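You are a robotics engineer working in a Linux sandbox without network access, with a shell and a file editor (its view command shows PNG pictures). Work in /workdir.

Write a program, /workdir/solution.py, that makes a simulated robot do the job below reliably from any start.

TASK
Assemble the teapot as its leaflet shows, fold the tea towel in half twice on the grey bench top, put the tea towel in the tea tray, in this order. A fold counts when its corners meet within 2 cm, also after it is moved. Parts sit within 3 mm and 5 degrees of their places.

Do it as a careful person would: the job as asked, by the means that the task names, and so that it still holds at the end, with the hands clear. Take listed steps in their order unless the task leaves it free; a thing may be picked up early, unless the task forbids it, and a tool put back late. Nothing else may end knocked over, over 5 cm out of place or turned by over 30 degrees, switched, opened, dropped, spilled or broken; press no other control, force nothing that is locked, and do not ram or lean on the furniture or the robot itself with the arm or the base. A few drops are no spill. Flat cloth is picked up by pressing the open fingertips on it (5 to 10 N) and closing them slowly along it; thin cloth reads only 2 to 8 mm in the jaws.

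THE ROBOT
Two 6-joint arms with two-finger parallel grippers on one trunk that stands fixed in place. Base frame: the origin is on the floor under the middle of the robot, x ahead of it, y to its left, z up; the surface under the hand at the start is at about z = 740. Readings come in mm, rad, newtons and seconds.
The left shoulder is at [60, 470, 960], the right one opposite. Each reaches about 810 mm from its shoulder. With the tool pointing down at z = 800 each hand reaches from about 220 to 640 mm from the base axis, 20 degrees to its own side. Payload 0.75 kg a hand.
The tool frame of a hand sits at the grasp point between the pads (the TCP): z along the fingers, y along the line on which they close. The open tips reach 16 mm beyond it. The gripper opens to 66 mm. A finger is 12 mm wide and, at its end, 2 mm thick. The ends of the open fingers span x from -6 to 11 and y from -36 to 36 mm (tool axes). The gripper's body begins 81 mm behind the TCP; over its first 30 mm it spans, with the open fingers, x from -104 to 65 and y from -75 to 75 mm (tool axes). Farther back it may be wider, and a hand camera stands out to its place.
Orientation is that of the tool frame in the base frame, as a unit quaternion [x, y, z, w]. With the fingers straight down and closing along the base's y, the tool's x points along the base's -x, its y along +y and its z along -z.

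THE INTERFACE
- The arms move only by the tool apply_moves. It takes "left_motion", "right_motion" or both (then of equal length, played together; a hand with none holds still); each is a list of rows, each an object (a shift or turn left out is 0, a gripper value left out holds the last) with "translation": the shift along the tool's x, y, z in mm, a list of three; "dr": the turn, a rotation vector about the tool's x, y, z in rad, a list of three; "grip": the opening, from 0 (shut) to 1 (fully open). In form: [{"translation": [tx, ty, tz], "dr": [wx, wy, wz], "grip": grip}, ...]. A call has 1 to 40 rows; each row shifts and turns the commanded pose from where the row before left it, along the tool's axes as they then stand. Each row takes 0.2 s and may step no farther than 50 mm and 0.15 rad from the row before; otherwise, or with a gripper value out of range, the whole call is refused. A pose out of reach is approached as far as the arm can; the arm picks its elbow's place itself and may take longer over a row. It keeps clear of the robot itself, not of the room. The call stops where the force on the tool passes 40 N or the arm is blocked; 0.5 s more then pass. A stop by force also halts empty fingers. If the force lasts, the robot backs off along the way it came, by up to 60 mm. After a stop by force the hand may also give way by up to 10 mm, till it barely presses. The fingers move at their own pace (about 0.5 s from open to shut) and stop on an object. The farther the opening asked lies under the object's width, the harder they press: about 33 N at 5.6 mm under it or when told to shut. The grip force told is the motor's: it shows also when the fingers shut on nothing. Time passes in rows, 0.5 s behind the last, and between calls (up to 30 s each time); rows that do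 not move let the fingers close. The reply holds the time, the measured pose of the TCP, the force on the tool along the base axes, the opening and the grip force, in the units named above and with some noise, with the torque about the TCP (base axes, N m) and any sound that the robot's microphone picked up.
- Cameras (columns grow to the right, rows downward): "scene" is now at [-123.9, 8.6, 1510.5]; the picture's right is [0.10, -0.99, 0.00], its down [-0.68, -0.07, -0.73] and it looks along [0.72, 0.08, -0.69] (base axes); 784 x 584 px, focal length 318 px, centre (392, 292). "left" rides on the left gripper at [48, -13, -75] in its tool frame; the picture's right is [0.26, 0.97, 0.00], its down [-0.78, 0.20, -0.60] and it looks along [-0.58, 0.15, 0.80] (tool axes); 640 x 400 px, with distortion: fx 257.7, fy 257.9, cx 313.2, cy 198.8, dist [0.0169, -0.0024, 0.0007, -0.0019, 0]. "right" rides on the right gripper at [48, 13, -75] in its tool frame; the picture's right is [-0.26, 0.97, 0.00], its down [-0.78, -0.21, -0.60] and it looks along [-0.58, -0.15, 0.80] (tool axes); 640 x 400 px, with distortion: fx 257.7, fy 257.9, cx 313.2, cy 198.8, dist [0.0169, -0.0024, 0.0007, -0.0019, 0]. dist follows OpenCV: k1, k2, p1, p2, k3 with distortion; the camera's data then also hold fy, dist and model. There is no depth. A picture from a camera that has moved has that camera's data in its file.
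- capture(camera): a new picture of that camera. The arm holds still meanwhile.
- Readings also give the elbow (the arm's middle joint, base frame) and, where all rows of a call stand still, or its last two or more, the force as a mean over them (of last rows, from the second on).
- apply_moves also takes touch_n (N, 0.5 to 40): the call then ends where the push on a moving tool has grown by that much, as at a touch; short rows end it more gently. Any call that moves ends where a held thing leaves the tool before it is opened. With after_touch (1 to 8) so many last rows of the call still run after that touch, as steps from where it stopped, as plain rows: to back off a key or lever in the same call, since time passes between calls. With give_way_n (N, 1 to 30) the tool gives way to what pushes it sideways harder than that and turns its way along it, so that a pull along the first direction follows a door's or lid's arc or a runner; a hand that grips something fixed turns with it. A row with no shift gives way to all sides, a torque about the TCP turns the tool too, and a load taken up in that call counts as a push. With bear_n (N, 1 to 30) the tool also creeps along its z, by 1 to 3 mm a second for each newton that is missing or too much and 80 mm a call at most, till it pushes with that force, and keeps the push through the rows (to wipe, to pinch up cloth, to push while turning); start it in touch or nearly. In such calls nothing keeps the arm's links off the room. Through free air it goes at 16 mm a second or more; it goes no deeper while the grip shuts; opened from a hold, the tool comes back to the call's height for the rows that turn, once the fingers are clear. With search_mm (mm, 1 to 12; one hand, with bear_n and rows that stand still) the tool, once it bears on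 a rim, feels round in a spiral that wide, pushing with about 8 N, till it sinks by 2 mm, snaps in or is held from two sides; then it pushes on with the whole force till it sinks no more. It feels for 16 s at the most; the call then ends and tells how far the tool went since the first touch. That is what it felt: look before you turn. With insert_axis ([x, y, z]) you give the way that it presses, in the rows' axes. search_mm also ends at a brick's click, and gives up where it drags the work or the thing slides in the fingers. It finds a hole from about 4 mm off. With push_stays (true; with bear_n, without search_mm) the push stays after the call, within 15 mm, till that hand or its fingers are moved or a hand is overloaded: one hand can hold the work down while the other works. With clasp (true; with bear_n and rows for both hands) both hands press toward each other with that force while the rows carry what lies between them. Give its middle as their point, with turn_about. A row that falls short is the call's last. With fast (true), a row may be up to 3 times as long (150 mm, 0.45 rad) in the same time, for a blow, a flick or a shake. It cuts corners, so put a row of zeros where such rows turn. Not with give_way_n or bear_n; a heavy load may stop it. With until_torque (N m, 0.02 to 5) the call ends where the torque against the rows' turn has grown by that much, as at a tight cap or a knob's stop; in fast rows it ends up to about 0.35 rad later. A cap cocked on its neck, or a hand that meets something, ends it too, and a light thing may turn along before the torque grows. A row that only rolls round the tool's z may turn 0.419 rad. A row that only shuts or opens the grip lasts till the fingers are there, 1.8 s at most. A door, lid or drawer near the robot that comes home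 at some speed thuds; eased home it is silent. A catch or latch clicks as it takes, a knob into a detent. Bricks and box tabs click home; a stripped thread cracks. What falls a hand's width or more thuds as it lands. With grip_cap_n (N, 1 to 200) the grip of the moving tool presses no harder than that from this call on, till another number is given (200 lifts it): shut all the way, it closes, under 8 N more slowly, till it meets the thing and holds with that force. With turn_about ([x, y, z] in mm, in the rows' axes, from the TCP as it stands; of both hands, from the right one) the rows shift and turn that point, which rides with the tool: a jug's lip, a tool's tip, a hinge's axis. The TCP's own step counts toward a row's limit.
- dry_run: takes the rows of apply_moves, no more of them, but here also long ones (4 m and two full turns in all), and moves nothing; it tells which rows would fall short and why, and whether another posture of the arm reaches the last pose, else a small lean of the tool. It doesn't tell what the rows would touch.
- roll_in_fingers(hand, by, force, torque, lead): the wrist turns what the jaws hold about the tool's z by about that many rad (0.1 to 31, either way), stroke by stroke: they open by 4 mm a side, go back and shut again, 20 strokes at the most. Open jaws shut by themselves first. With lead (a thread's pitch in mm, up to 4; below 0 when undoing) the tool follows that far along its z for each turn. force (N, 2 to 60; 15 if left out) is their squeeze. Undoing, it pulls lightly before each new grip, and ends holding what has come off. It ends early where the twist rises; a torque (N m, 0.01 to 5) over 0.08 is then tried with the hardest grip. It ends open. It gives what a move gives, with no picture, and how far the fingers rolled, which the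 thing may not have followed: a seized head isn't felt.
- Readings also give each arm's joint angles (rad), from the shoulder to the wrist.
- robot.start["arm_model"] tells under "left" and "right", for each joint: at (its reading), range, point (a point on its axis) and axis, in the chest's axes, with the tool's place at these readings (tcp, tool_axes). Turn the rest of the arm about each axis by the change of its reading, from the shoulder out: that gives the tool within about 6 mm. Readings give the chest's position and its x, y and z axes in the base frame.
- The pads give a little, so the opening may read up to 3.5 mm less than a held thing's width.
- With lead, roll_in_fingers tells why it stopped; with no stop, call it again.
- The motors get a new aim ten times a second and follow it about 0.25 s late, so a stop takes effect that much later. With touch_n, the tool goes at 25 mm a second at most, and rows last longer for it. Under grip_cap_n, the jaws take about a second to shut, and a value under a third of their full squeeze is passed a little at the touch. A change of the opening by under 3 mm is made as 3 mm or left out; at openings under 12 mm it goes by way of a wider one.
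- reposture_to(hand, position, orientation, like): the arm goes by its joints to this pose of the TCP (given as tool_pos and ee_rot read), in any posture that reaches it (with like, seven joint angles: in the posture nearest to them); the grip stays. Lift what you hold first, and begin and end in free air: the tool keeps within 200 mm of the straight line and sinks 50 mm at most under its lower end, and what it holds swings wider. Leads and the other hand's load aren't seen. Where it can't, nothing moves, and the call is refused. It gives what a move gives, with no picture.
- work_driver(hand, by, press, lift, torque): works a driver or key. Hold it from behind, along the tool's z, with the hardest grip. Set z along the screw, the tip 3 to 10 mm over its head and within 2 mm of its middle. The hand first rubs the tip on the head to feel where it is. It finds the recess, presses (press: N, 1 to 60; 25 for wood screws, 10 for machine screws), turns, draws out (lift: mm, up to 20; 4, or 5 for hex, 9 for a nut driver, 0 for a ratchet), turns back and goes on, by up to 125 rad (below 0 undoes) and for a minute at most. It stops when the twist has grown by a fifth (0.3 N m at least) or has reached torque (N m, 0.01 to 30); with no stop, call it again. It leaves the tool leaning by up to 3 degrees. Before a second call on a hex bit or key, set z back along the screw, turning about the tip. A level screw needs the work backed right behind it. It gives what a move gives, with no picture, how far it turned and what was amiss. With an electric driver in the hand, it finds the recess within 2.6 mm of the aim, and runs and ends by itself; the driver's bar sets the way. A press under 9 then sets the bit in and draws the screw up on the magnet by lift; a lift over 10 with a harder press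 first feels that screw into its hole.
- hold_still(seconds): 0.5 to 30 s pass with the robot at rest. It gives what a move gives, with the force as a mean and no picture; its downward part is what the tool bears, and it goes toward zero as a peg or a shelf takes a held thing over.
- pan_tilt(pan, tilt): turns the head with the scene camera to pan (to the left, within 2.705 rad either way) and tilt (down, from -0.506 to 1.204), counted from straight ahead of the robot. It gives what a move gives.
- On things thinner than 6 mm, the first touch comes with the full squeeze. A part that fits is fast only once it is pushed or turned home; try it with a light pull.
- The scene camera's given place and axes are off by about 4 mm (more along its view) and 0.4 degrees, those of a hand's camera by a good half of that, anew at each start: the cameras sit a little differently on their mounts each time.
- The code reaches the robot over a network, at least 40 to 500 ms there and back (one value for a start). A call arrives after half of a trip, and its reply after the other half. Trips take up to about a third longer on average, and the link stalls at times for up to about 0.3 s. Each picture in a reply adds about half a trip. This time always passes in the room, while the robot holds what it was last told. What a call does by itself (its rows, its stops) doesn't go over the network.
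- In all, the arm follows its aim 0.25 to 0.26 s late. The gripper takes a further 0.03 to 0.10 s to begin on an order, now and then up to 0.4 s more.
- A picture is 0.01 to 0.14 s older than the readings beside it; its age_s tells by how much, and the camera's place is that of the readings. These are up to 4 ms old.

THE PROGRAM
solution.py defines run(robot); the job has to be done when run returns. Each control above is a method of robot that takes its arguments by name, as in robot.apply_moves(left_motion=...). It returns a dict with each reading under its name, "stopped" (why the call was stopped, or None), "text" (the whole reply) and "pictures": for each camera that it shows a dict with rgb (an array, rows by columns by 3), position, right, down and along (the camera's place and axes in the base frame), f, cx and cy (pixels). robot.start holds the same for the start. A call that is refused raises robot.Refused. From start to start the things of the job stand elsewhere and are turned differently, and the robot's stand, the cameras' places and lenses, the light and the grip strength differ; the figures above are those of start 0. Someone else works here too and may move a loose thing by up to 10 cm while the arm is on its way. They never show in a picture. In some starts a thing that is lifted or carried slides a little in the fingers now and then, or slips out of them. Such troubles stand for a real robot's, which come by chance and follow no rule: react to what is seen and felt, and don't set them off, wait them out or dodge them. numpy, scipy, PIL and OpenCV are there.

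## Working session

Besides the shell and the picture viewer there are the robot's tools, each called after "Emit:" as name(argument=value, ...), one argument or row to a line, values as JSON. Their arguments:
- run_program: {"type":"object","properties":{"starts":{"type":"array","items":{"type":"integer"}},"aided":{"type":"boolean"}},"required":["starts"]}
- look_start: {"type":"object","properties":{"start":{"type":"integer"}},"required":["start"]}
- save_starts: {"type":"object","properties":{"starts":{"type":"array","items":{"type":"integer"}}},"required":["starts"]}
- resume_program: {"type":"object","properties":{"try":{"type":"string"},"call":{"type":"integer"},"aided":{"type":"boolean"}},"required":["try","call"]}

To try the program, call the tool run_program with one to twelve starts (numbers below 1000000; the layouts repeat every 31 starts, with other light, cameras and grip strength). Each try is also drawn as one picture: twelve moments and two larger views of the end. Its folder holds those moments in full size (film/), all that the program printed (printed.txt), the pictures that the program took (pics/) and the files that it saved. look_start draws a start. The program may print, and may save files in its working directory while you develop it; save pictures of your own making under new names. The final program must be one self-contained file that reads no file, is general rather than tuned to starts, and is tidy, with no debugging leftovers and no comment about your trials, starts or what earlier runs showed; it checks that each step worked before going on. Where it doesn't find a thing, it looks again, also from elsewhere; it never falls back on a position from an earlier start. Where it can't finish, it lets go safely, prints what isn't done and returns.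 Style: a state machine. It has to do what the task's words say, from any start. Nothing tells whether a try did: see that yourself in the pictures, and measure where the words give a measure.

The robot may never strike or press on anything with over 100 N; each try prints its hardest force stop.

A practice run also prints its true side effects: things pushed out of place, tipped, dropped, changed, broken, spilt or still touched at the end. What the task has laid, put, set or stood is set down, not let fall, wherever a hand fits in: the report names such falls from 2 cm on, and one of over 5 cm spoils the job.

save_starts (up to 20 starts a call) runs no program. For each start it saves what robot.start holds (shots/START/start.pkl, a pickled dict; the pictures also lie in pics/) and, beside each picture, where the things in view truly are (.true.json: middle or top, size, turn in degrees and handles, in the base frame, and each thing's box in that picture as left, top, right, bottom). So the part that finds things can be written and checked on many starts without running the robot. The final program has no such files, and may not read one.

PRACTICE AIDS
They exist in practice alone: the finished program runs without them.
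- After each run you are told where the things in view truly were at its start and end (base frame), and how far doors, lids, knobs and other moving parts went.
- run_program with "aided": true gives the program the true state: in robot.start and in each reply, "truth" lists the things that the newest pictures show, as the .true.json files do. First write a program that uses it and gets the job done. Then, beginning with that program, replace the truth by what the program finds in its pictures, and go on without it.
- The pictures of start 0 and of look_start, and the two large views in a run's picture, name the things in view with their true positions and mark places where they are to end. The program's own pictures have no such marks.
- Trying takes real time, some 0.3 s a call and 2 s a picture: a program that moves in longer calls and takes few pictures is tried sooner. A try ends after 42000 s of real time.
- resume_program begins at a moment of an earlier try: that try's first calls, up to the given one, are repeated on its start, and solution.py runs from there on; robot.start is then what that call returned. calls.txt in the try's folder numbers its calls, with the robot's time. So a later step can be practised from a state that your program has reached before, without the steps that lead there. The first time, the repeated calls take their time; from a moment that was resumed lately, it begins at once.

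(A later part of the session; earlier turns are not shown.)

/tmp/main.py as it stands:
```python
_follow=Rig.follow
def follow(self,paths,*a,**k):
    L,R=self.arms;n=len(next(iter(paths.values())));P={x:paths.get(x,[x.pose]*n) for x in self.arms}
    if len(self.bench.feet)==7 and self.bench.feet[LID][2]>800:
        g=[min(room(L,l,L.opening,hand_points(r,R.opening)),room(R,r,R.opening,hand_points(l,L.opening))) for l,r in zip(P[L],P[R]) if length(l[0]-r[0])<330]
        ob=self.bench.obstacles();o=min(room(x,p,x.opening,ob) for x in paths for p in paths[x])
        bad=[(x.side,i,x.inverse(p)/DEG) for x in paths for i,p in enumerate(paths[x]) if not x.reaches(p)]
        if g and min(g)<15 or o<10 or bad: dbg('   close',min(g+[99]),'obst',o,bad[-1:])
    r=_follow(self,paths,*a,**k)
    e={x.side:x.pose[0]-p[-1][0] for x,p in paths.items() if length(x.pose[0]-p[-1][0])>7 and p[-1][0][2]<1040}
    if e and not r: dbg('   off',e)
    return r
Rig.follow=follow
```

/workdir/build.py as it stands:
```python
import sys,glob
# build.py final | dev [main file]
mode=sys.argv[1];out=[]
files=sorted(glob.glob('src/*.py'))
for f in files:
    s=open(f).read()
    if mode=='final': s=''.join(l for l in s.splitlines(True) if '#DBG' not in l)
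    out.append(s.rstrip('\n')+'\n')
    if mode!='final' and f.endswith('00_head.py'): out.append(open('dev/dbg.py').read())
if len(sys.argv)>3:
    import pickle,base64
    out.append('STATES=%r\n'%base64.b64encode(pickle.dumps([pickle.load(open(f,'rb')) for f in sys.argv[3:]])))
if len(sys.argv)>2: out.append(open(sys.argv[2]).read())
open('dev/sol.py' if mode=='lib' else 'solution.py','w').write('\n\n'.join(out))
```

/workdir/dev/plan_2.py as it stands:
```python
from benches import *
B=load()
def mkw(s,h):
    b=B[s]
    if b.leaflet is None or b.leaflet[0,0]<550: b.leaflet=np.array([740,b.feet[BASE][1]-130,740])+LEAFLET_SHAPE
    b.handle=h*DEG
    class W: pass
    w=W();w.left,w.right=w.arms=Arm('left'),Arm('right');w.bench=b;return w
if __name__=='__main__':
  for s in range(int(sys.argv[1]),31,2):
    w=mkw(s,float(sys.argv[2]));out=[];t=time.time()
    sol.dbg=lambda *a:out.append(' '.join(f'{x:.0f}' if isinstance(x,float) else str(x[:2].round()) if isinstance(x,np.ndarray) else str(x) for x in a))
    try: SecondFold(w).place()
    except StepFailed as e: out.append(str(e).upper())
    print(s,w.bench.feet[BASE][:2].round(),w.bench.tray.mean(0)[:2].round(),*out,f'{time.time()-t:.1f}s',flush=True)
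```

Emit:
run_program(
  starts=[1031,1032,1024,1029,1033,1027],
)

```text
start 1031: the program ran to its end; ended at 1057 s after 455 calls; force stops 0; side effects: none; picture: runs/098_start1031/film.png
truly, at the start (base frame, mm): teapot warmer base middle [431.0, 325.0, 746.0], turned -92.0 degrees; candle dish middle [668.0, -172.0, 746.0], turned 175.0 degrees; tealight middle [679.0, -254.0, 748.0], turned 100.0 degrees; warmer ring middle [532.0, 453.0, 762.0], turned 90.0 degrees; enamel teapot middle [277.0, 340.0, 786.0], turned -82.0 degrees; tea strainer middle [586.0, 260.0, 773.0], turned 126.0 degrees; teapot lid middle [600.0, -397.0, 756.0], turned -158.0 degrees; tea towel middle [342.0, -10.0, 741.0], its own corners [[184.0, -207.0, 741.0], [465.0, -223.0, 741.0], [493.0, 179.0, 741.0], [212.0, 194.0, 744.0]], 100% lying open; grey bench top top [550.0, 0.0, 740.0], turned -90.0 degrees; tray top [371.0, -353.0, 746.0], turned -88.0 degrees; teapot leaflet middle [767.0, 262.0, 873.0], turned -88.0 degrees
truly, at the end (base frame, mm): teapot warmer base middle [431.0, 325.0, 746.0], turned -92.0 degrees; warmer ring middle [430.0, 325.0, 768.0], turned 71.0 degrees; enamel teapot middle [432.0, 325.0, 831.0], turned -180.0 degrees; tea strainer middle [431.0, 325.0, 855.0], turned 113.0 degrees; teapot lid middle [431.0, 325.0, 897.0], turned -67.0 degrees; tea towel middle [373.0, -347.0, 750.0], its own corners [[271.0, -285.0, 748.0], [277.0, -284.0, 747.0], [276.0, -286.0, 751.0], [274.0, -283.0, 749.0]], 27% lying open; grey bench top top [550.0, 0.0, 740.0], turned -90.0 degrees; tray top [371.0, -353.0, 746.0], turned -88.0 degrees
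All done.

start 1032: the program ran to its end; ended at 948 s after 460 calls; force stops 0; side effects: none; picture: runs/098_start1032/film.png
truly, at the start (base frame, mm): teapot warmer base middle [526.0, 275.0, 746.0], turned -172.0 degrees; candle dish middle [643.0, -465.0, 746.0], turned -85.0 degrees; tealight middle [607.0, -210.0, 748.0], turned 31.0 degrees; warmer ring middle [685.0, 412.0, 762.0], turned 33.0 degrees; enamel teapot middle [358.0, 295.0, 786.0], turned -101.0 degrees; tea strainer middle [504.0, 442.0, 773.0], turned -16.0 degrees; teapot lid middle [631.0, -320.0, 756.0], turned 115.0 degrees; tea towel middle [413.0, -59.0, 741.0], its own corners [[260.0, -260.0, 741.0], [541.0, -269.0, 741.0], [559.0, 133.0, 741.0], [278.0, 142.0, 744.0]], 100% lying open; grey bench top top [600.0, -50.0, 740.0], turned -90.0 degrees; tray top [384.0, -427.0, 746.0], turned -96.0 degrees; tea tray middle [384.0, -427.0, 749.0], turned -96.0 degrees
truly, at the end (base frame, mm): teapot warmer base middle [526.0, 275.0, 746.0], turned -172.0 degrees; warmer ring middle [526.0, 275.0, 768.0], turned -45.0 degrees; enamel teapot middle [527.0, 275.0, 831.0], turned -179.0 degrees; tea strainer middle [526.0, 275.0, 855.0], turned -37.0 degrees; teapot lid middle [526.0, 275.0, 897.0], turned -167.0 degrees; tea towel middle [385.0, -422.0, 750.0], its own corners [[295.0, -344.0, 749.0], [301.0, -345.0, 747.0], [299.0, -346.0, 751.0], [299.0, -342.0, 749.0]], 27% lying open; grey bench top top [600.0, -50.0, 740.0], turned -90.0 degrees; tray top [384.0, -427.0, 746.0], turned -96.0 degrees; tea tray middle [384.0, -427.0, 749.0], turned -96.0 degrees
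All done.

start 1024: the program ran to its end; ended at 982 s after 468 calls; force stops 0; side effects: none; picture: runs/098_start1024/film.png
truly, at the start (base frame, mm): teapot warmer base middle [440.0, 484.0, 746.0], turned 91.0 degrees; candle dish middle [704.0, -196.0, 746.0], turned 91.0 degrees; tealight middle [575.0, -112.0, 748.0], turned -114.0 degrees; warmer ring middle [598.0, 688.0, 762.0], turned -119.0 degrees; enamel teapot middle [276.0, 475.0, 786.0], turned -88.0 degrees; tea strainer middle [570.0, 430.0, 773.0], turned 113.0 degrees; teapot lid middle [651.0, -344.0, 756.0], turned 175.0 degrees; tea towel middle [385.0, 151.0, 741.0], its own corners [[236.0, -54.0, 742.0], [518.0, -56.0, 741.0], [527.0, 347.0, 741.0], [245.0, 349.0, 744.0]], 100% lying open; grey bench top top [550.0, 150.0, 740.0], turned -90.0 degrees; tray top [362.0, -237.0, 746.0], turned -95.0 degrees; teapot leaflet middle [736.0, 253.0, 873.0], turned -89.0 degrees
truly, at the end (base frame, mm): teapot warmer base middle [440.0, 484.0, 746.0], turned 91.0 degrees; warmer ring middle [441.0, 484.0, 768.0], turned -155.0 degrees; enamel teapot middle [440.0, 484.0, 831.0], turned 180.0 degrees; tea strainer middle [441.0, 484.0, 855.0], turned 0.0 degrees; teapot lid middle [440.0, 485.0, 897.0], turned -65.0 degrees; tea towel middle [368.0, -236.0, 750.0], its own corners [[285.0, -150.0, 748.0], [290.0, -150.0, 747.0], [290.0, -152.0, 752.0], [289.0, -151.0, 750.0]], 27% lying open; grey bench top top [550.0, 150.0, 740.0], turned -90.0 degrees; tray top [362.0, -237.0, 746.0], turned -95.0 degrees
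All done.

start 1029: the program ran to its end; ended at 1082 s after 484 calls; force stops 0; side effects: none; picture: runs/098_start1029/film.png
truly, at the start (base frame, mm): teapot warmer base middle [426.0, 329.0, 746.0], turned -95.0 degrees; candle dish middle [567.0, 147.0, 746.0], turned -4.0 degrees; tealight middle [711.0, -345.0, 748.0], turned -1.0 degrees; warmer ring middle [479.0, 557.0, 762.0], turned 120.0 degrees; enamel teapot middle [267.0, 407.0, 786.0], turned -97.0 degrees; tea strainer middle [553.0, 311.0, 773.0], turned 21.0 degrees; teapot lid middle [692.0, -156.0, 756.0], turned 58.0 degrees; tea towel middle [364.0, 69.0, 741.0], its own corners [[209.0, -131.0, 741.0], [490.0, -142.0, 741.0], [512.0, 260.0, 741.0], [231.0, 271.0, 744.0]], 100% lying open; grey bench top top [550.0, 50.0, 740.0], turned -90.0 degrees; tray top [354.0, -297.0, 746.0], turned -93.0 degrees; tea tray middle [354.0, -297.0, 749.0], turned -93.0 degrees
truly, at the end (base frame, mm): teapot warmer base middle [426.0, 329.0, 746.0], turned -95.0 degrees; warmer ring middle [426.0, 329.0, 768.0], turned 85.0 degrees; enamel teapot middle [426.0, 330.0, 831.0], turned 179.0 degrees; tea strainer middle [426.0, 329.0, 855.0], turned 16.0 degrees; teapot lid middle [427.0, 329.0, 897.0], turned 134.0 degrees; tea towel middle [349.0, -291.0, 750.0], its own corners [[255.0, -217.0, 749.0], [260.0, -217.0, 747.0], [260.0, -221.0, 752.0], [253.0, -220.0, 749.0]], 27% lying open; grey bench top top [550.0, 50.0, 740.0], turned -90.0 degrees; tray top [354.0, -297.0, 746.0], turned -93.0 degrees
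go_to_part: the lid is not where it was
All done.

start 1033: the program ran to its end; ended at 1078 s after 474 calls; force stops 0; side effects: none; picture: runs/098_start1033/film.png
truly, at the start (base frame, mm): teapot warmer base middle [452.0, 294.0, 746.0], turned -59.0 degrees; candle dish middle [612.0, -87.0, 746.0], turned -159.0 degrees; tealight middle [538.0, -407.0, 748.0], turned 102.0 degrees; warmer ring middle [435.0, 462.0, 762.0], turned 16.0 degrees; enamel teapot middle [288.0, 416.0, 786.0], turned -89.0 degrees; tea strainer middle [619.0, 282.0, 773.0], turned -158.0 degrees; teapot lid middle [548.0, -303.0, 756.0], turned 25.0 degrees; tea towel middle [367.0, 10.0, 741.0], its own corners [[225.0, -199.0, 741.0], [506.0, -192.0, 741.0], [503.0, 210.0, 741.0], [221.0, 203.0, 744.0]], 100% lying open; grey bench top top [550.0, 0.0, 740.0], turned -90.0 degrees; tray top [322.0, -326.0, 746.0], turned -90.0 degrees; tea tray middle [322.0, -326.0, 749.0], turned -90.0 degrees
truly, at the end (base frame, mm): teapot warmer base middle [453.0, 294.0, 746.0], turned -59.0 degrees; warmer ring middle [453.0, 294.0, 768.0], turned -12.0 degrees; enamel teapot middle [453.0, 295.0, 831.0], turned 178.0 degrees; tea strainer middle [454.0, 294.0, 855.0], turned -170.0 degrees; teapot lid middle [454.0, 295.0, 897.0], turned 112.0 degrees; tea towel middle [331.0, -320.0, 750.0], its own corners [[244.0, -237.0, 748.0], [250.0, -237.0, 747.0], [250.0, -243.0, 752.0], [246.0, -238.0, 750.0]], 27% lying open; grey bench top top [550.0, 0.0, 740.0], turned -90.0 degrees; tray top [322.0, -326.0, 746.0], turned -90.0 degrees
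All done.

start 1027: the program ran to its end; ended at 1006 s after 476 calls; force stops 0; side effects: none; picture: runs/098_start1027/film.png
truly, at the start (base frame, mm): teapot warmer base middle [432.0, 190.0, 746.0], turned -89.0 degrees; candle dish middle [567.0, -164.0, 746.0], turned 29.0 degrees; tealight middle [715.0, -225.0, 748.0], turned 146.0 degrees; warmer ring middle [574.0, 328.0, 762.0], turned -117.0 degrees; enamel teapot middle [272.0, 297.0, 786.0], turned -99.0 degrees; tea strainer middle [425.0, 456.0, 773.0], turned 54.0 degrees; teapot lid middle [606.0, -516.0, 756.0], turned 13.0 degrees; tea towel middle [353.0, -102.0, 741.0], its own corners [[182.0, -288.0, 741.0], [462.0, -322.0, 741.0], [516.0, 77.0, 741.0], [237.0, 110.0, 744.0]], 100% lying open; grey bench top top [550.0, -100.0, 740.0], turned -90.0 degrees; tray top [334.0, -459.0, 746.0], turned -93.0 degrees; tea tray middle [334.0, -459.0, 749.0], turned -93.0 degrees
truly, at the end (base frame, mm): teapot warmer base middle [432.0, 190.0, 746.0], turned -89.0 degrees; warmer ring middle [430.0, 190.0, 768.0], turned -139.0 degrees; enamel teapot middle [432.0, 190.0, 831.0], turned 176.0 degrees; tea strainer middle [431.0, 190.0, 855.0], turned 22.0 degrees; teapot lid middle [431.0, 191.0, 897.0], turned 111.0 degrees; tea towel middle [331.0, -453.0, 750.0], its own corners [[241.0, -378.0, 751.0], [241.0, -379.0, 747.0], [239.0, -387.0, 752.0], [236.0, -385.0, 751.0]], 27% lying open; grey bench top top [550.0, -100.0, 740.0], turned -90.0 degrees; tray top [334.0, -459.0, 746.0], turned -93.0 degrees; tea tray middle [334.0, -459.0, 749.0], turned -93.0 degrees; notched panel middle [460.0, 925.0, 865.0], turned -90.0 degrees; bulb holder middle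 [260.0, 940.0, 752.0], turned -90.0 degrees; notched panel middle [460.0, 975.0, 865.0], turned -90.0 degrees
seat_part: stopped in row 13 (left hand): the held thing left the tool; the commanded pose is now the measured one
go_to_part: the strainer is not where it was
All done.
```

```bash
cat /tmp/mock.out | tail -40
```

```text
0 0 THE EDGES OF THE TEA TOWEL ARE NOT WHERE THEY SHOULD BE
1 0 THE EDGES OF THE TEA TOWEL ARE NOT WHERE THEY SHOULD BE
2 0 THE EDGES OF THE TEA TOWEL ARE NOT WHERE THEY SHOULD BE
3 1 THE EDGES OF THE TEA TOWEL ARE NOT WHERE THEY SHOULD BE park1185:relbow=20
4 0 THE EDGES OF THE TEA TOWEL ARE NOT WHERE THEY SHOULD BE
5 1 THE EDGES OF THE TEA TOWEL ARE NOT WHERE THEY SHOULD BE park1185:relbow=20
6 0 THE LEFT HAND HAS NOT PINCHED THE TEA TOWEL AT ITS MIDDLE take1997:lpot=15 press1830:lpot=15 shut1839:lpot=15
7 0 THE EDGES OF THE TEA TOWEL ARE NOT WHERE THEY SHOULD BE press1830:lpot=16 shut1839:lpot=16
8 0 THE LEFT HAND HAS NOT PINCHED THE TEA TOWEL AT ITS MIDDLE
9 0 THE LEFT HAND HAS NOT PINCHED THE TEA TOWEL AT ITS MIDDLE
10 0 THE LEFT HAND HAS NOT PINCHED THE TEA TOWEL AT ITS MIDDLE
11 0 THE EDGES OF THE TEA TOWEL ARE NOT WHERE THEY SHOULD BE
12 0 THE EDGES OF THE TEA TOWEL ARE NOT WHERE THEY SHOULD BE
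13 0 THE EDGES OF THE TEA TOWEL ARE NOT WHERE THEY SHOULD BE
14 0 THE EDGES OF THE TEA TOWEL ARE NOT WHERE THEY SHOULD BE
15 0 THE EDGES OF THE TEA TOWEL ARE NOT WHERE THEY SHOULD BE
16 0 THE EDGES OF THE TEA TOWEL ARE NOT WHERE THEY SHOULD BE
17 0 THE EDGES OF THE TEA TOWEL ARE NOT WHERE THEY SHOULD BE
18 0 THE EDGES OF THE TEA TOWEL ARE NOT WHERE THEY SHOULD BE
19 0 THE EDGES OF THE TEA TOWEL ARE NOT WHERE THEY SHOULD BE
20 0 THE EDGES OF THE TEA TOWEL ARE NOT WHERE THEY SHOULD BE
21 0 THE EDGES OF THE TEA TOWEL ARE NOT WHERE THEY SHOULD BE
22 0 THE EDGES OF THE TEA TOWEL ARE NOT WHERE THEY SHOULD BE
23 0 THE LEFT HAND HAS NOT PINCHED THE TEA TOWEL AT ITS MIDDLE
24 0 THE EDGES OF THE TEA TOWEL ARE NOT WHERE THEY SHOULD BE
25 0 THE EDGES OF THE TEA TOWEL ARE NOT WHERE THEY SHOULD BE
26 0 THE EDGES OF THE TEA TOWEL ARE NOT WHERE THEY SHOULD BE
27 1 THE LEFT HAND HAS NOT PINCHED THE TEA TOWEL AT ITS MIDDLE park1185:relbow=20 look_at1825:lpot=20
28 1 THE LEFT HAND HAS NOT PINCHED THE TEA TOWEL AT ITS MIDDLE press1830:lpot=20 shut1839:lpot=20
29 0 THE LEFT HAND HAS NOT PINCHED THE TEA TOWEL AT ITS MIDDLE
30 0 THE EDGES OF THE TEA TOWEL ARE NOT WHERE THEY SHOULD BE
```

```bash
cd /workdir && cp solution.py dev/final_098.py && rm -rf dev/src_098 && cp -r src dev/src_098 && grep -n "find_side\|find_corner\|check_even" dev/mock.py
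```

```text
35:sol.find_corner=lambda view,cloth,al,ac,*a,**k:cloth.shifted(rot_z(cloth.angle)@([-7,-2,0] if cloth.size==STRIP and ac<0 else OFF if cloth.size==PACKET and al>0 else [0,0,0]))
```

Emit:
run_program(
  starts=[1036,1037,1038,1039,1040,1041,1042,1043,1044,1045,1046,1047],
)

```text
start 1036: the program ran to its end; ended at 976 s after 476 calls; force stops 0; side effects: none; picture: runs/099_start1036/film.png
truly, at the start (base frame, mm): teapot warmer base middle [535.0, 355.0, 746.0], turned -75.0 degrees; candle dish middle [581.0, -249.0, 746.0], turned -135.0 degrees; tealight middle [619.0, -162.0, 748.0], turned -42.0 degrees; warmer ring middle [643.0, 562.0, 762.0], turned -27.0 degrees; enamel teapot middle [351.0, 380.0, 786.0], turned -74.0 degrees; tea strainer middle [453.0, 603.0, 773.0], turned 159.0 degrees; teapot lid middle [585.0, -343.0, 756.0], turned 22.0 degrees; tea towel middle [399.0, 53.0, 741.0], its own corners [[265.0, -161.0, 741.0], [545.0, -144.0, 741.0], [527.0, 258.0, 741.0], [246.0, 241.0, 743.0]], 100% lying open; grey bench top top [600.0, 50.0, 740.0], turned -90.0 degrees; tray top [391.0, -301.0, 746.0], turned -93.0 degrees; tea tray middle [391.0, -301.0, 749.0], turned -93.0 degrees
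truly, at the end (base frame, mm): teapot warmer base middle [535.0, 355.0, 746.0], turned -75.0 degrees; warmer ring middle [534.0, 354.0, 768.0], turned -68.0 degrees; enamel teapot middle [535.0, 354.0, 831.0], turned 180.0 degrees; tea strainer middle [535.0, 354.0, 855.0], turned 127.0 degrees; teapot lid middle [535.0, 353.0, 897.0], turned 118.0 degrees; tea towel middle [386.0, -302.0, 750.0], its own corners [[293.0, -229.0, 749.0], [296.0, -230.0, 747.0], [298.0, -231.0, 752.0], [293.0, -228.0, 750.0]], 27% lying open; grey bench top top [600.0, 50.0, 740.0], turned -90.0 degrees; tray top [391.0, -301.0, 746.0], turned -93.0 degrees
All done.

start 1037: the program ran to its end; ended at 1131 s after 478 calls; force stops 0; side effects: none; picture: runs/099_start1037/film.png
truly, at the start (base frame, mm): teapot warmer base middle [594.0, 262.0, 746.0], turned -177.0 degrees; candle dish middle [656.0, -136.0, 746.0], turned 19.0 degrees; tealight middle [759.0, -390.0, 748.0], turned 161.0 degrees; warmer ring middle [571.0, 498.0, 762.0], turned -63.0 degrees; enamel teapot middle [326.0, 302.0, 786.0], turned -80.0 degrees; tea strainer middle [425.0, 519.0, 773.0], turned -10.0 degrees; teapot lid middle [640.0, -254.0, 756.0], turned -170.0 degrees; tea towel middle [435.0, -49.0, 741.0], its own corners [[286.0, -254.0, 742.0], [568.0, -256.0, 741.0], [577.0, 147.0, 741.0], [295.0, 149.0, 744.0]], 100% lying open; grey bench top top [600.0, -50.0, 740.0], turned -90.0 degrees; tray top [421.0, -378.0, 746.0], turned -91.0 degrees
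truly, at the end (base frame, mm): teapot warmer base middle [594.0, 262.0, 746.0], turned -177.0 degrees; warmer ring middle [594.0, 262.0, 768.0], turned -87.0 degrees; enamel teapot middle [595.0, 262.0, 831.0], turned 179.0 degrees; tea strainer middle [595.0, 262.0, 855.0], turned -39.0 degrees; teapot lid middle [594.0, 262.0, 897.0], turned -93.0 degrees; tea towel middle [420.0, -385.0, 750.0], its own corners [[315.0, -324.0, 749.0], [322.0, -323.0, 747.0], [329.0, -323.0, 752.0], [318.0, -325.0, 750.0]], 27% lying open; grey bench top top [600.0, -50.0, 740.0], turned -90.0 degrees; tray top [421.0, -378.0, 746.0], turned -91.0 degrees
All done.

start 1038: the program ran to its end; ended at 1085 s after 458 calls; force stops 0; side effects: none; picture: runs/099_start1038/film.png
truly, at the start (base frame, mm): teapot warmer base middle [439.0, 345.0, 746.0], turned -5.0 degrees; candle dish middle [554.0, -118.0, 746.0], turned 101.0 degrees; tealight middle [561.0, -231.0, 748.0], turned 138.0 degrees; warmer ring middle [544.0, 502.0, 762.0], turned -105.0 degrees; enamel teapot middle [257.0, 368.0, 786.0], turned -88.0 degrees; tea strainer middle [397.0, 517.0, 773.0], turned -123.0 degrees; teapot lid middle [634.0, -397.0, 756.0], turned -74.0 degrees; tea towel middle [385.0, 51.0, 741.0], its own corners [[236.0, -154.0, 742.0], [518.0, -156.0, 741.0], [527.0, 247.0, 741.0], [245.0, 249.0, 744.0]], 100% lying open; grey bench top top [550.0, 50.0, 740.0], turned -90.0 degrees; tray top [341.0, -276.0, 746.0], turned -84.0 degrees; tea tray middle [341.0, -276.0, 749.0], turned -84.0 degrees; teapot leaflet middle [747.0, 328.0, 873.0], turned -87.0 degrees
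truly, at the end (base frame, mm): teapot warmer base middle [439.0, 345.0, 746.0], turned -5.0 degrees; warmer ring middle [439.0, 345.0, 768.0], turned -127.0 degrees; enamel teapot middle [439.0, 345.0, 831.0], turned -180.0 degrees; tea strainer middle [439.0, 345.0, 855.0], turned -148.0 degrees; teapot lid middle [440.0, 345.0, 897.0], turned 36.0 degrees; tea towel middle [344.0, -268.0, 750.0], its own corners [[247.0, -199.0, 749.0], [251.0, -200.0, 747.0], [255.0, -199.0, 751.0], [252.0, -196.0, 749.0]], 27% lying open; grey bench top top [550.0, 50.0, 740.0], turned -90.0 degrees; tray top [341.0, -276.0, 746.0], turned -84.0 degrees
pick_part: stopped in row 6 (left hand): the held thing left the tool; the commanded pose is now the measured one
All done.

start 1039: the program ran to its end; ended at 959 s after 458 calls; force stops 0; side effects: none; picture: runs/099_start1039/film.png
truly, at the start (base frame, mm): teapot warmer base middle [522.0, 301.0, 746.0], turned -57.0 degrees; candle dish middle [621.0, -113.0, 746.0], turned -37.0 degrees; tealight middle [668.0, -352.0, 748.0], turned 43.0 degrees; warmer ring middle [605.0, 514.0, 762.0], turned -173.0 degrees; enamel teapot middle [309.0, 396.0, 786.0], turned -87.0 degrees; tea strainer middle [479.0, 461.0, 773.0], turned 159.0 degrees; teapot lid middle [595.0, -461.0, 756.0], turned 149.0 degrees; tea towel middle [391.0, -21.0, 741.0], its own corners [[244.0, -226.0, 741.0], [525.0, -227.0, 741.0], [531.0, 175.0, 741.0], [250.0, 176.0, 743.0]], 100% lying open; grey bench top top [550.0, 0.0, 740.0], turned -90.0 degrees; tray top [334.0, -352.0, 746.0], turned -98.0 degrees; tea tray middle [334.0, -352.0, 749.0], turned -98.0 degrees
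truly, at the end (base frame, mm): teapot warmer base middle [522.0, 301.0, 746.0], turned -57.0 degrees; warmer ring middle [522.0, 302.0, 768.0], turned 164.0 degrees; enamel teapot middle [523.0, 303.0, 831.0], turned -179.0 degrees; tea strainer middle [523.0, 303.0, 855.0], turned 141.0 degrees; teapot lid middle [523.0, 303.0, 897.0], turned -110.0 degrees; tea towel middle [339.0, -352.0, 750.0], its own corners [[260.0, -264.0, 748.0], [266.0, -265.0, 747.0], [263.0, -267.0, 753.0], [260.0, -263.0, 750.0]], 27% lying open; grey bench top top [550.0, 0.0, 740.0], turned -90.0 degrees; tray top [334.0, -352.0, 746.0], turned -98.0 degrees
All done.

start 1040: the program ran to its end; ended at 1058 s after 474 calls; force stops 0; side effects: none; picture: runs/099_start1040/film.png
truly, at the start (base frame, mm): teapot warmer base middle [611.0, 353.0, 746.0], turned 84.0 degrees; candle dish middle [737.0, -279.0, 746.0], turned -118.0 degrees; tealight middle [647.0, -98.0, 748.0], turned -150.0 degrees; warmer ring middle [574.0, 534.0, 762.0], turned -158.0 degrees; enamel teapot middle [326.0, 433.0, 786.0], turned -85.0 degrees; tea strainer middle [461.0, 518.0, 773.0], turned -95.0 degrees; teapot lid middle [647.0, -495.0, 756.0], turned -93.0 degrees; tea towel middle [435.0, 51.0, 741.0], its own corners [[286.0, -154.0, 742.0], [568.0, -156.0, 741.0], [577.0, 247.0, 741.0], [295.0, 249.0, 744.0]], 100% lying open; grey bench top top [600.0, 50.0, 740.0], turned -90.0 degrees; tray top [390.0, -284.0, 746.0], turned -84.0 degrees
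truly, at the end (base frame, mm): teapot warmer base middle [611.0, 353.0, 746.0], turned 84.0 degrees; warmer ring middle [611.0, 353.0, 768.0], turned -180.0 degrees; enamel teapot middle [612.0, 353.0, 831.0], turned -167.0 degrees; tea strainer middle [612.0, 353.0, 855.0], turned -112.0 degrees; teapot lid middle [613.0, 354.0, 897.0], turned 11.0 degrees; tea towel middle [393.0, -279.0, 750.0], its own corners [[291.0, -222.0, 749.0], [295.0, -221.0, 747.0], [293.0, -226.0, 752.0], [291.0, -223.0, 750.0]], 26% lying open; grey bench top top [600.0, 50.0, 740.0], turned -90.0 degrees; tray top [390.0, -284.0, 746.0], turned -84.0 degrees
pick_part: stopped in row 6 (left hand): the held thing left the tool; the commanded pose is now the measured one
All done.

start 1041: the program ran to its end; ended at 1129 s after 516 calls; force stops 1, the hardest at 65 N; side effects: none; picture: runs/099_start1041/film.png
truly, at the start (base frame, mm): teapot warmer base middle [506.0, 309.0, 746.0], turned 39.0 degrees; candle dish middle [389.0, -526.0, 746.0], turned 17.0 degrees; tealight middle [650.0, -307.0, 748.0], turned 134.0 degrees; warmer ring middle [496.0, 531.0, 762.0], turned -19.0 degrees; enamel teapot middle [316.0, 357.0, 786.0], turned -101.0 degrees; tea strainer middle [355.0, 525.0, 773.0], turned 101.0 degrees; teapot lid middle [723.0, -214.0, 756.0], turned 25.0 degrees; tea towel middle [351.0, 12.0, 741.0], its own corners [[204.0, -194.0, 741.0], [486.0, -194.0, 741.0], [491.0, 208.0, 741.0], [210.0, 209.0, 744.0]], 100% lying open; grey bench top top [550.0, 0.0, 740.0], turned -90.0 degrees; tray top [369.0, -339.0, 746.0], turned -94.0 degrees; tea tray middle [369.0, -339.0, 749.0], turned -94.0 degrees
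truly, at the end (base frame, mm): teapot warmer base middle [506.0, 309.0, 746.0], turned 39.0 degrees; warmer ring middle [506.0, 310.0, 768.0], turned -52.0 degrees; enamel teapot middle [508.0, 311.0, 831.0], turned 179.0 degrees; tea strainer middle [508.0, 311.0, 855.0], turned -171.0 degrees; teapot lid middle [508.0, 312.0, 897.0], turned 156.0 degrees; tea towel middle [304.0, -497.0, 757.0], its own corners [[269.0, -432.0, 741.0], [318.0, -451.0, 741.0], [293.0, -434.0, 741.0], [262.0, -463.0, 763.0]], 25% lying open; grey bench top top [550.0, 0.0, 740.0], turned -90.0 degrees; tray top [369.0, -339.0, 746.0], turned -94.0 degrees
go_to_part: the candle dish is not where it was
seat_part: stopped in row 9 (left hand): the held thing left the tool; the commanded pose is now the measured one
slide_towel: stopped in row 3 (right hand): the force on the tool passed its limit at 65 N (the readings are from after the stop); the commanded pose is now the measured one
look_at_towel: the tea towel does not lie smooth
look_at_towel: the tea towel does not lie smooth
look_at_towel: the tea towel does not lie smooth
look_at_towel: the tea towel does not lie smooth
look_at_towel: the tea towel does not lie smooth
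look_at_towel: the tea towel does not lie smooth
look_at_towel: the tea towel does not lie smooth
Not done: put it in the tea tray

start 1042: the program ran to its end; ended at 777 s after 359 calls; force stops 0; side effects: tt strainer on the floor; picture: runs/099_start1042/film.png
truly, at the start (base frame, mm): teapot warmer base middle [499.0, 242.0, 746.0], turned -80.0 degrees; candle dish middle [614.0, -101.0, 746.0], turned -106.0 degrees; tealight middle [628.0, -295.0, 748.0], turned -111.0 degrees; warmer ring middle [637.0, 284.0, 762.0], turned 87.0 degrees; enamel teapot middle [319.0, 336.0, 786.0], turned -93.0 degrees; tea strainer middle [518.0, 369.0, 773.0], turned 123.0 degrees; teapot lid middle [753.0, -448.0, 756.0], turned 83.0 degrees; tea towel middle [435.0, -49.0, 741.0], its own corners [[286.0, -254.0, 742.0], [568.0, -256.0, 741.0], [577.0, 147.0, 741.0], [295.0, 149.0, 744.0]], 100% lying open; grey bench top top [600.0, -50.0, 740.0], turned -90.0 degrees; tray top [410.0, -398.0, 746.0], turned -109.0 degrees; tea tray middle [410.0, -398.0, 749.0], turned -109.0 degrees
truly, at the end (base frame, mm): teapot warmer base middle [499.0, 242.0, 746.0], turned -80.0 degrees; warmer ring middle [500.0, 242.0, 768.0], turned 36.0 degrees; enamel teapot middle [499.0, 242.0, 831.0], turned -179.0 degrees; teapot lid middle [753.0, -448.0, 756.0], turned 83.0 degrees; tea towel middle [436.0, -48.0, 741.0], its own corners [[286.0, -249.0, 742.0], [566.0, -256.0, 741.0], [579.0, 147.0, 741.0], [298.0, 150.0, 743.0]], 100% lying open; grey bench top top [600.0, -50.0, 740.0], turned -90.0 degrees; tray top [410.0, -398.0, 746.0], turned -109.0 degrees; tea tray middle [410.0, -398.0, 749.0], turned -109.0 degrees
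seat_part: stopped in row 6 (left hand): the held thing left the tool; the commanded pose is now the measured one
look_for_parts: the strainer is not to be seen
look_for_parts: the strainer is not to be seen
look_for_parts: the strainer is not to be seen
look_for_parts: the strainer is not to be seen
look_for_parts: the strainer is not to be seen
look_for_parts: the strainer is not to be seen
look_for_parts: the strainer is not to be seen
Not done: assemble the teapot; fold the tea towel; fold it again; put it in the tea tray

start 1043: the program ran to its end; ended at 1010 s after 462 calls; force stops 0; side effects: none; picture: runs/099_start1043/film.png
truly, at the start (base frame, mm): teapot warmer base middle [485.0, 288.0, 746.0], turned -86.0 degrees; candle dish middle [571.0, -536.0, 746.0], turned 150.0 degrees; tealight middle [604.0, -372.0, 748.0], turned 16.0 degrees; warmer ring middle [521.0, 502.0, 762.0], turned 143.0 degrees; enamel teapot middle [333.0, 326.0, 786.0], turned -85.0 degrees; tea strainer middle [612.0, 244.0, 773.0], turned 35.0 degrees; teapot lid middle [664.0, -139.0, 756.0], turned 142.0 degrees; tea towel middle [402.0, 4.0, 741.0], its own corners [[284.0, -219.0, 742.0], [563.0, -182.0, 741.0], [514.0, 218.0, 741.0], [236.0, 180.0, 743.0]], 100% lying open; grey bench top top [600.0, 0.0, 740.0], turned -90.0 degrees; tray top [380.0, -347.0, 746.0], turned -90.0 degrees; tea tray middle [380.0, -347.0, 749.0], turned -90.0 degrees
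truly, at the end (base frame, mm): teapot warmer base middle [483.0, 289.0, 746.0], turned -86.0 degrees; warmer ring middle [482.0, 289.0, 768.0], turned 117.0 degrees; enamel teapot middle [483.0, 289.0, 831.0], turned -179.0 degrees; tea strainer middle [483.0, 289.0, 855.0], turned 34.0 degrees; teapot lid middle [484.0, 288.0, 897.0], turned -150.0 degrees; tea towel middle [389.0, -344.0, 750.0], its own corners [[302.0, -265.0, 749.0], [307.0, -265.0, 747.0], [303.0, -269.0, 752.0], [301.0, -265.0, 750.0]], 27% lying open; grey bench top top [600.0, 0.0, 740.0], turned -90.0 degrees; tray top [380.0, -347.0, 746.0], turned -90.0 degrees
All done.

start 1044: the program ran to its end; ended at 912 s after 437 calls; force stops 1, the hardest at 40 N; side effects: none; picture: runs/099_start1044/film.png
truly, at the start (base frame, mm): teapot warmer base middle [476.0, 445.0, 746.0], turned -99.0 degrees; candle dish middle [668.0, -205.0, 746.0], turned 22.0 degrees; tealight middle [607.0, 69.0, 748.0], turned 16.0 degrees; warmer ring middle [620.0, 483.0, 762.0], turned -83.0 degrees; enamel teapot middle [326.0, 463.0, 786.0], turned -91.0 degrees; tea strainer middle [552.0, 617.0, 773.0], turned -90.0 degrees; teapot lid middle [630.0, -96.0, 756.0], turned 90.0 degrees; tea towel middle [398.0, 168.0, 741.0], its own corners [[251.0, -37.0, 741.0], [532.0, -38.0, 741.0], [538.0, 364.0, 741.0], [257.0, 365.0, 744.0]], 100% lying open; grey bench top top [600.0, 150.0, 740.0], turned -90.0 degrees; tray top [391.0, -238.0, 746.0], turned -76.0 degrees; tea tray middle [391.0, -238.0, 749.0], turned -76.0 degrees; teapot leaflet middle [835.0, 333.0, 873.0], turned -81.0 degrees
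truly, at the end (base frame, mm): teapot warmer base middle [474.0, 446.0, 746.0], turned -99.0 degrees; warmer ring middle [474.0, 446.0, 768.0], turned -83.0 degrees; enamel teapot middle [474.0, 445.0, 831.0], turned 179.0 degrees; tea strainer middle [473.0, 445.0, 855.0], turned -110.0 degrees; teapot lid middle [474.0, 446.0, 897.0], turned 176.0 degrees; tea towel middle [388.0, -235.0, 750.0], its own corners [[274.0, -199.0, 749.0], [280.0, -198.0, 747.0], [280.0, -200.0, 752.0], [280.0, -195.0, 750.0]], 27% lying open; grey bench top top [600.0, 150.0, 740.0], turned -90.0 degrees; tray top [391.0, -238.0, 746.0], turned -76.0 degrees
All done.

start 1045: the program ran to its end; ended at 939 s after 455 calls; force stops 0; side effects: none; picture: runs/099_start1045/film.png
truly, at the start (base frame, mm): teapot warmer base middle [526.0, 269.0, 746.0], turned -86.0 degrees; candle dish middle [667.0, -383.0, 746.0], turned -68.0 degrees; tealight middle [656.0, -231.0, 748.0], turned -42.0 degrees; warmer ring middle [554.0, 408.0, 762.0], turned -84.0 degrees; enamel teapot middle [317.0, 357.0, 786.0], turned -99.0 degrees; tea strainer middle [546.0, 564.0, 773.0], turned 48.0 degrees; teapot lid middle [736.0, -273.0, 756.0], turned -8.0 degrees; tea towel middle [363.0, -2.0, 741.0], its own corners [[222.0, -211.0, 741.0], [503.0, -204.0, 741.0], [498.0, 199.0, 741.0], [217.0, 191.0, 744.0]], 100% lying open; grey bench top top [550.0, 0.0, 740.0], turned -90.0 degrees; tray top [403.0, -397.0, 746.0], turned -78.0 degrees; tea tray middle [403.0, -397.0, 749.0], turned -78.0 degrees; teapot leaflet middle [811.0, 105.0, 873.0], turned -90.0 degrees
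truly, at the end (base frame, mm): teapot warmer base middle [526.0, 269.0, 746.0], turned -86.0 degrees; warmer ring middle [525.0, 269.0, 768.0], turned -102.0 degrees; enamel teapot middle [525.0, 269.0, 831.0], turned 176.0 degrees; tea strainer middle [525.0, 270.0, 855.0], turned 12.0 degrees; teapot lid middle [525.0, 271.0, 897.0], turned 60.0 degrees; tea towel middle [401.0, -392.0, 750.0], its own corners [[291.0, -348.0, 749.0], [295.0, -347.0, 747.0], [293.0, -354.0, 752.0], [291.0, -351.0, 750.0]], 27% lying open; grey bench top top [550.0, 0.0, 740.0], turned -90.0 degrees; tray top [403.0, -397.0, 746.0], turned -78.0 degrees; tea tray middle [403.0, -397.0, 749.0], turned -78.0 degrees
All done.

start 1046: the program ran to its end; ended at 940 s after 440 calls; force stops 0; side effects: none; picture: runs/099_start1046/film.png
truly, at the start (base frame, mm): teapot warmer base middle [424.0, 310.0, 746.0], turned -90.0 degrees; candle dish middle [582.0, -335.0, 746.0], turned 115.0 degrees; tealight middle [579.0, -70.0, 748.0], turned 147.0 degrees; warmer ring middle [584.0, 316.0, 762.0], turned -6.0 degrees; enamel teapot middle [259.0, 318.0, 786.0], turned -95.0 degrees; tea strainer middle [342.0, 544.0, 773.0], turned 53.0 degrees; teapot lid middle [635.0, -236.0, 756.0], turned -71.0 degrees; tea towel middle [356.0, 18.0, 741.0], its own corners [[211.0, -189.0, 741.0], [492.0, -186.0, 741.0], [494.0, 216.0, 741.0], [213.0, 213.0, 743.0]], 100% lying open; grey bench top top [550.0, 0.0, 740.0], turned -90.0 degrees; tray top [362.0, -394.0, 746.0], turned -91.0 degrees; tea tray middle [362.0, -394.0, 749.0], turned -91.0 degrees; teapot leaflet middle [811.0, 149.0, 873.0], turned -91.0 degrees
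truly, at the end (base frame, mm): teapot warmer base middle [424.0, 310.0, 746.0], turned -90.0 degrees; warmer ring middle [424.0, 309.0, 768.0], turned -12.0 degrees; enamel teapot middle [424.0, 310.0, 831.0], turned -179.0 degrees; tea strainer middle [425.0, 310.0, 855.0], turned 13.0 degrees; teapot lid middle [425.0, 309.0, 897.0], turned 9.0 degrees; tea towel middle [365.0, -402.0, 750.0], its own corners [[266.0, -340.0, 749.0], [270.0, -339.0, 747.0], [269.0, -339.0, 752.0], [264.0, -339.0, 750.0]], 27% lying open; grey bench top top [550.0, 0.0, 740.0], turned -90.0 degrees; tray top [362.0, -394.0, 746.0], turned -91.0 degrees; tea tray middle [362.0, -394.0, 749.0], turned -91.0 degrees
All done.

start 1047: the program ran to its end; ended at 1036 s after 469 calls; force stops 0; side effects: none; picture: runs/099_start1047/film.png
truly, at the start (base frame, mm): teapot warmer base middle [490.0, 394.0, 746.0], turned -93.0 degrees; candle dish middle [584.0, -283.0, 746.0], turned -173.0 degrees; tealight middle [612.0, -493.0, 748.0], turned -122.0 degrees; warmer ring middle [630.0, 374.0, 762.0], turned -87.0 degrees; enamel teapot middle [312.0, 407.0, 786.0], turned -95.0 degrees; tea strainer middle [490.0, 527.0, 773.0], turned 1.0 degrees; teapot lid middle [699.0, -323.0, 756.0], turned -145.0 degrees; tea towel middle [446.0, 35.0, 741.0], its own corners [[297.0, -169.0, 741.0], [578.0, -172.0, 741.0], [588.0, 230.0, 741.0], [307.0, 233.0, 744.0]], 100% lying open; grey bench top top [600.0, 50.0, 740.0], turned -90.0 degrees; tray top [401.0, -334.0, 746.0], turned -90.0 degrees; tea tray middle [401.0, -334.0, 749.0], turned -90.0 degrees
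truly, at the end (base frame, mm): teapot warmer base middle [490.0, 394.0, 746.0], turned -93.0 degrees; warmer ring middle [490.0, 395.0, 768.0], turned -118.0 degrees; enamel teapot middle [490.0, 394.0, 831.0], turned 179.0 degrees; tea strainer middle [490.0, 395.0, 855.0], turned -62.0 degrees; teapot lid middle [491.0, 395.0, 897.0], turned -51.0 degrees; tea towel middle [403.0, -327.0, 750.0], its own corners [[306.0, -259.0, 749.0], [312.0, -258.0, 747.0], [312.0, -260.0, 752.0], [308.0, -257.0, 750.0]], 26% lying open; grey bench top top [600.0, 50.0, 740.0], turned -90.0 degrees; tray top [401.0, -334.0, 746.0], turned -90.0 degrees
pick_part: the teapot is not in the fingers
All done.
```

View /workdir/runs/099_start1041/film.png

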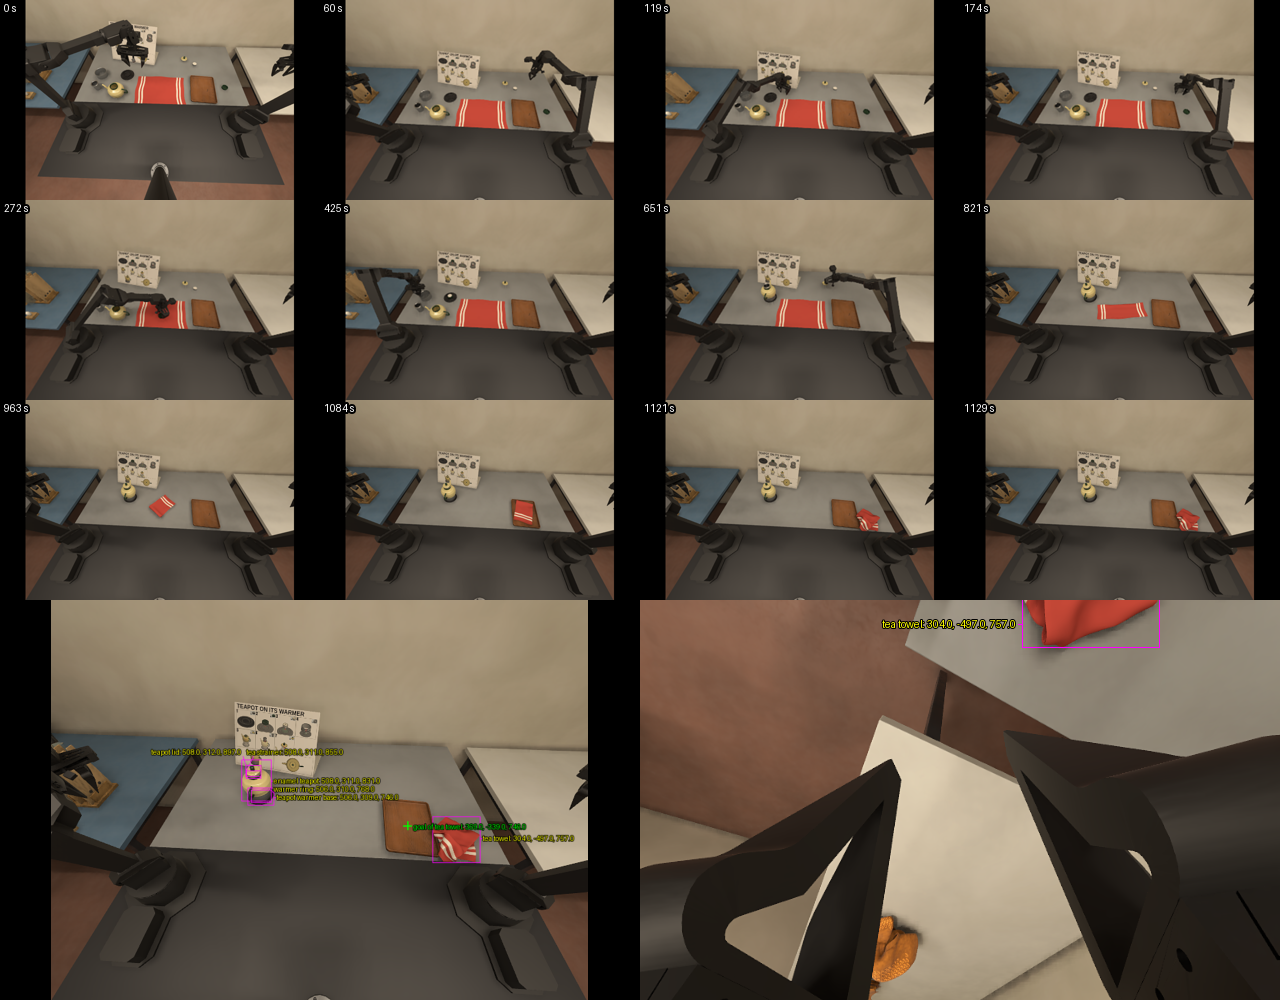

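```bash
cd /workdir && ls runs/099_start1041 runs/099_start1041/pics | tail -60 | tr '\n' ' '; tail -75 runs/099_start1041/calls.txt | cut -c1-170; cat dev/mont.py; cat dev/ends.py; cat dev/mk.sh
```

```text
393_left.json 393_left.png 395_left.json 395_left.png 403_left.json 403_left.png 406_scene.json 406_scene.png 408_left.json 408_left.png 410_left.json 410_left.png 411_right.json 411_right.png 413_right.json 413_right.png 425_left.json 425_left.png 426_right.json 426_right.png 434_scene.json 434_scene.png 448_scene.json 448_scene.png 450_left.json 450_left.png 452_left.json 452_left.png 466_right.json 466_right.png 474_right.json 474_right.png 476_right.json 476_right.png 488_scene.json 488_scene.png 502_scene.json 502_scene.png 514_scene.json 514_scene.png 516_right.json 516_right.png 518_right.json 518_right.png 536_scene.json 536_scene.png 552_scene.json 552_scene.png 554_scene.json 554_scene.png 556_scene.json 556_scene.png 558_scene.json 558_scene.png 560_scene.json 560_scene.png 562_scene.json 562_scene.png 564_scene.json 564_scene.png 442 972.4 s apply_moves
443 974.3 s apply_moves
444 976.6 s apply_moves
445 977.8 s apply_moves
446 979.1 s apply_moves
447 980.4 s apply_moves
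448 981.7 s apply_moves
449 990.4 s apply_moves
450 994.5 s apply_moves
451 996.7 s apply_moves
452 1004.8 s apply_moves
453 1006.0 s pan_tilt
454 1006.2 s capture
455 1008.5 s apply_moves
456 1013.8 s apply_moves
457 1015.7 s apply_moves
458 1018.0 s apply_moves
459 1019.3 s apply_moves
460 1020.6 s apply_moves
461 1021.9 s apply_moves
462 1024.9 s apply_moves
463 1027.2 s apply_moves
464 1032.9 s apply_moves
465 1034.0 s pan_tilt
466 1034.2 s capture
467 1036.3 s apply_moves
468 1036.4 s capture
469 1041.0 s apply_moves
470 1041.2 s capture
471 1043.2 s apply_moves
472 1045.1 s apply_moves
473 1047.4 s apply_moves
474 1048.6 s apply_moves
475 1049.9 s apply_moves
476 1051.2 s apply_moves
477 1052.5 s apply_moves
478 1053.7 s apply_moves
479 1057.0 s apply_moves
480 1058.1 s apply_moves
481 1060.1 s apply_moves
482 1066.8 s apply_moves
483 1072.1 s apply_moves
484 1073.8 s apply_moves
485 1076.7 s apply_moves
486 1082.2 s apply_moves
487 1083.4 s pan_tilt
488 1083.5 s capture
489 1085.8 s apply_moves
490 1089.9 s apply_moves
491 1091.8 s apply_moves
492 1094.3 s apply_moves
493 1095.6 s apply_moves
494 1096.8 s apply_moves
495 1098.1 s apply_moves
496 1099.4 s apply_moves
497 1100.7 s apply_moves
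498 1101.9 s apply_moves
499 1103.2 s apply_moves
500 1105.8 s apply_moves
501 1108.1 s apply_moves
502 1112.8 s apply_moves
503 1113.9 s pan_tilt
504 1114.1 s capture
505 1116.4 s pan_tilt
506 1116.6 s capture
507 1118.9 s pan_tilt
508 1119.1 s capture
509 1121.2 s pan_tilt
510 1121.4 s capture
511 1123.6 s pan_tilt
512 1123.8 s capture
513 1126.1 s pan_tilt
514 1126.3 s capture
515 1128.4 s pan_tilt
516 1128.6 s capture
import sys,cv2,numpy as np,os
# usage: mont.py out cols scale rot files...
out,cols,sc,rot=sys.argv[1],int(sys.argv[2]),float(sys.argv[3]),int(sys.argv[4])
ims=[]
for f in sys.argv[5:]:
    im=cv2.imread(f)
    if rot and 'scene' not in f: im=im[::-1,::-1].copy()
    if im.shape[1]==784: im=im[100:500,72:712].copy()
    im=cv2.resize(im,(int(640*sc),int(400*sc)),interpolation=cv2.INTER_CUBIC if sc>1 else cv2.INTER_AREA)
    cv2.putText(im,os.path.basename(f)[:-4],(5,15),0,0.5,(0,255,255),1)
    ims.append(im)
while len(ims)%cols: ims.append(ims[0]*0)
cv2.imwrite(out,np.vstack([np.hstack(ims[i:i+cols]) for i in range(0,len(ims),cols)]))
import sys,glob,json,cv2,numpy as np
# ends.py out run... : the last scene pictures of each run, cropped round the towel
rows=[]
for d in sys.argv[2:]:
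    fs=sorted(glob.glob(f'runs/{d}/pics/*_scene.png'))[-5:-1];r=[]
    for f in fs:
        im=cv2.imread(f);b,g,rr=im.astype(int).transpose(2,0,1)
        m=((rr>1.9*g)&(rr>110)).astype(np.uint8);m[:150]=0;m[420:]=0
        n,l,st,c=cv2.connectedComponentsWithStats(cv2.morphologyEx(m,cv2.MORPH_CLOSE,np.ones((15,15))));k=1+st[1:,4].argmax();x,y=c[k]
        t=cv2.resize(cv2.getRectSubPix(im,(120,110),(x,y)),(360,330),interpolation=cv2.INTER_LANCZOS4)
        cv2.putText(t,d[-4:]+' '+f[-13:-4],(5,15),0,0.5,(0,255,255),1);r.append(t)
    rows.append(np.hstack(r))
cv2.imwrite(sys.argv[1],np.vstack(rows))
# mk.sh "python settings" [states]
(cat dev/guard.py; echo "$1") > /tmp/main.py; shift; python build.py dev /tmp/main.py "$@"
python solution.py
```

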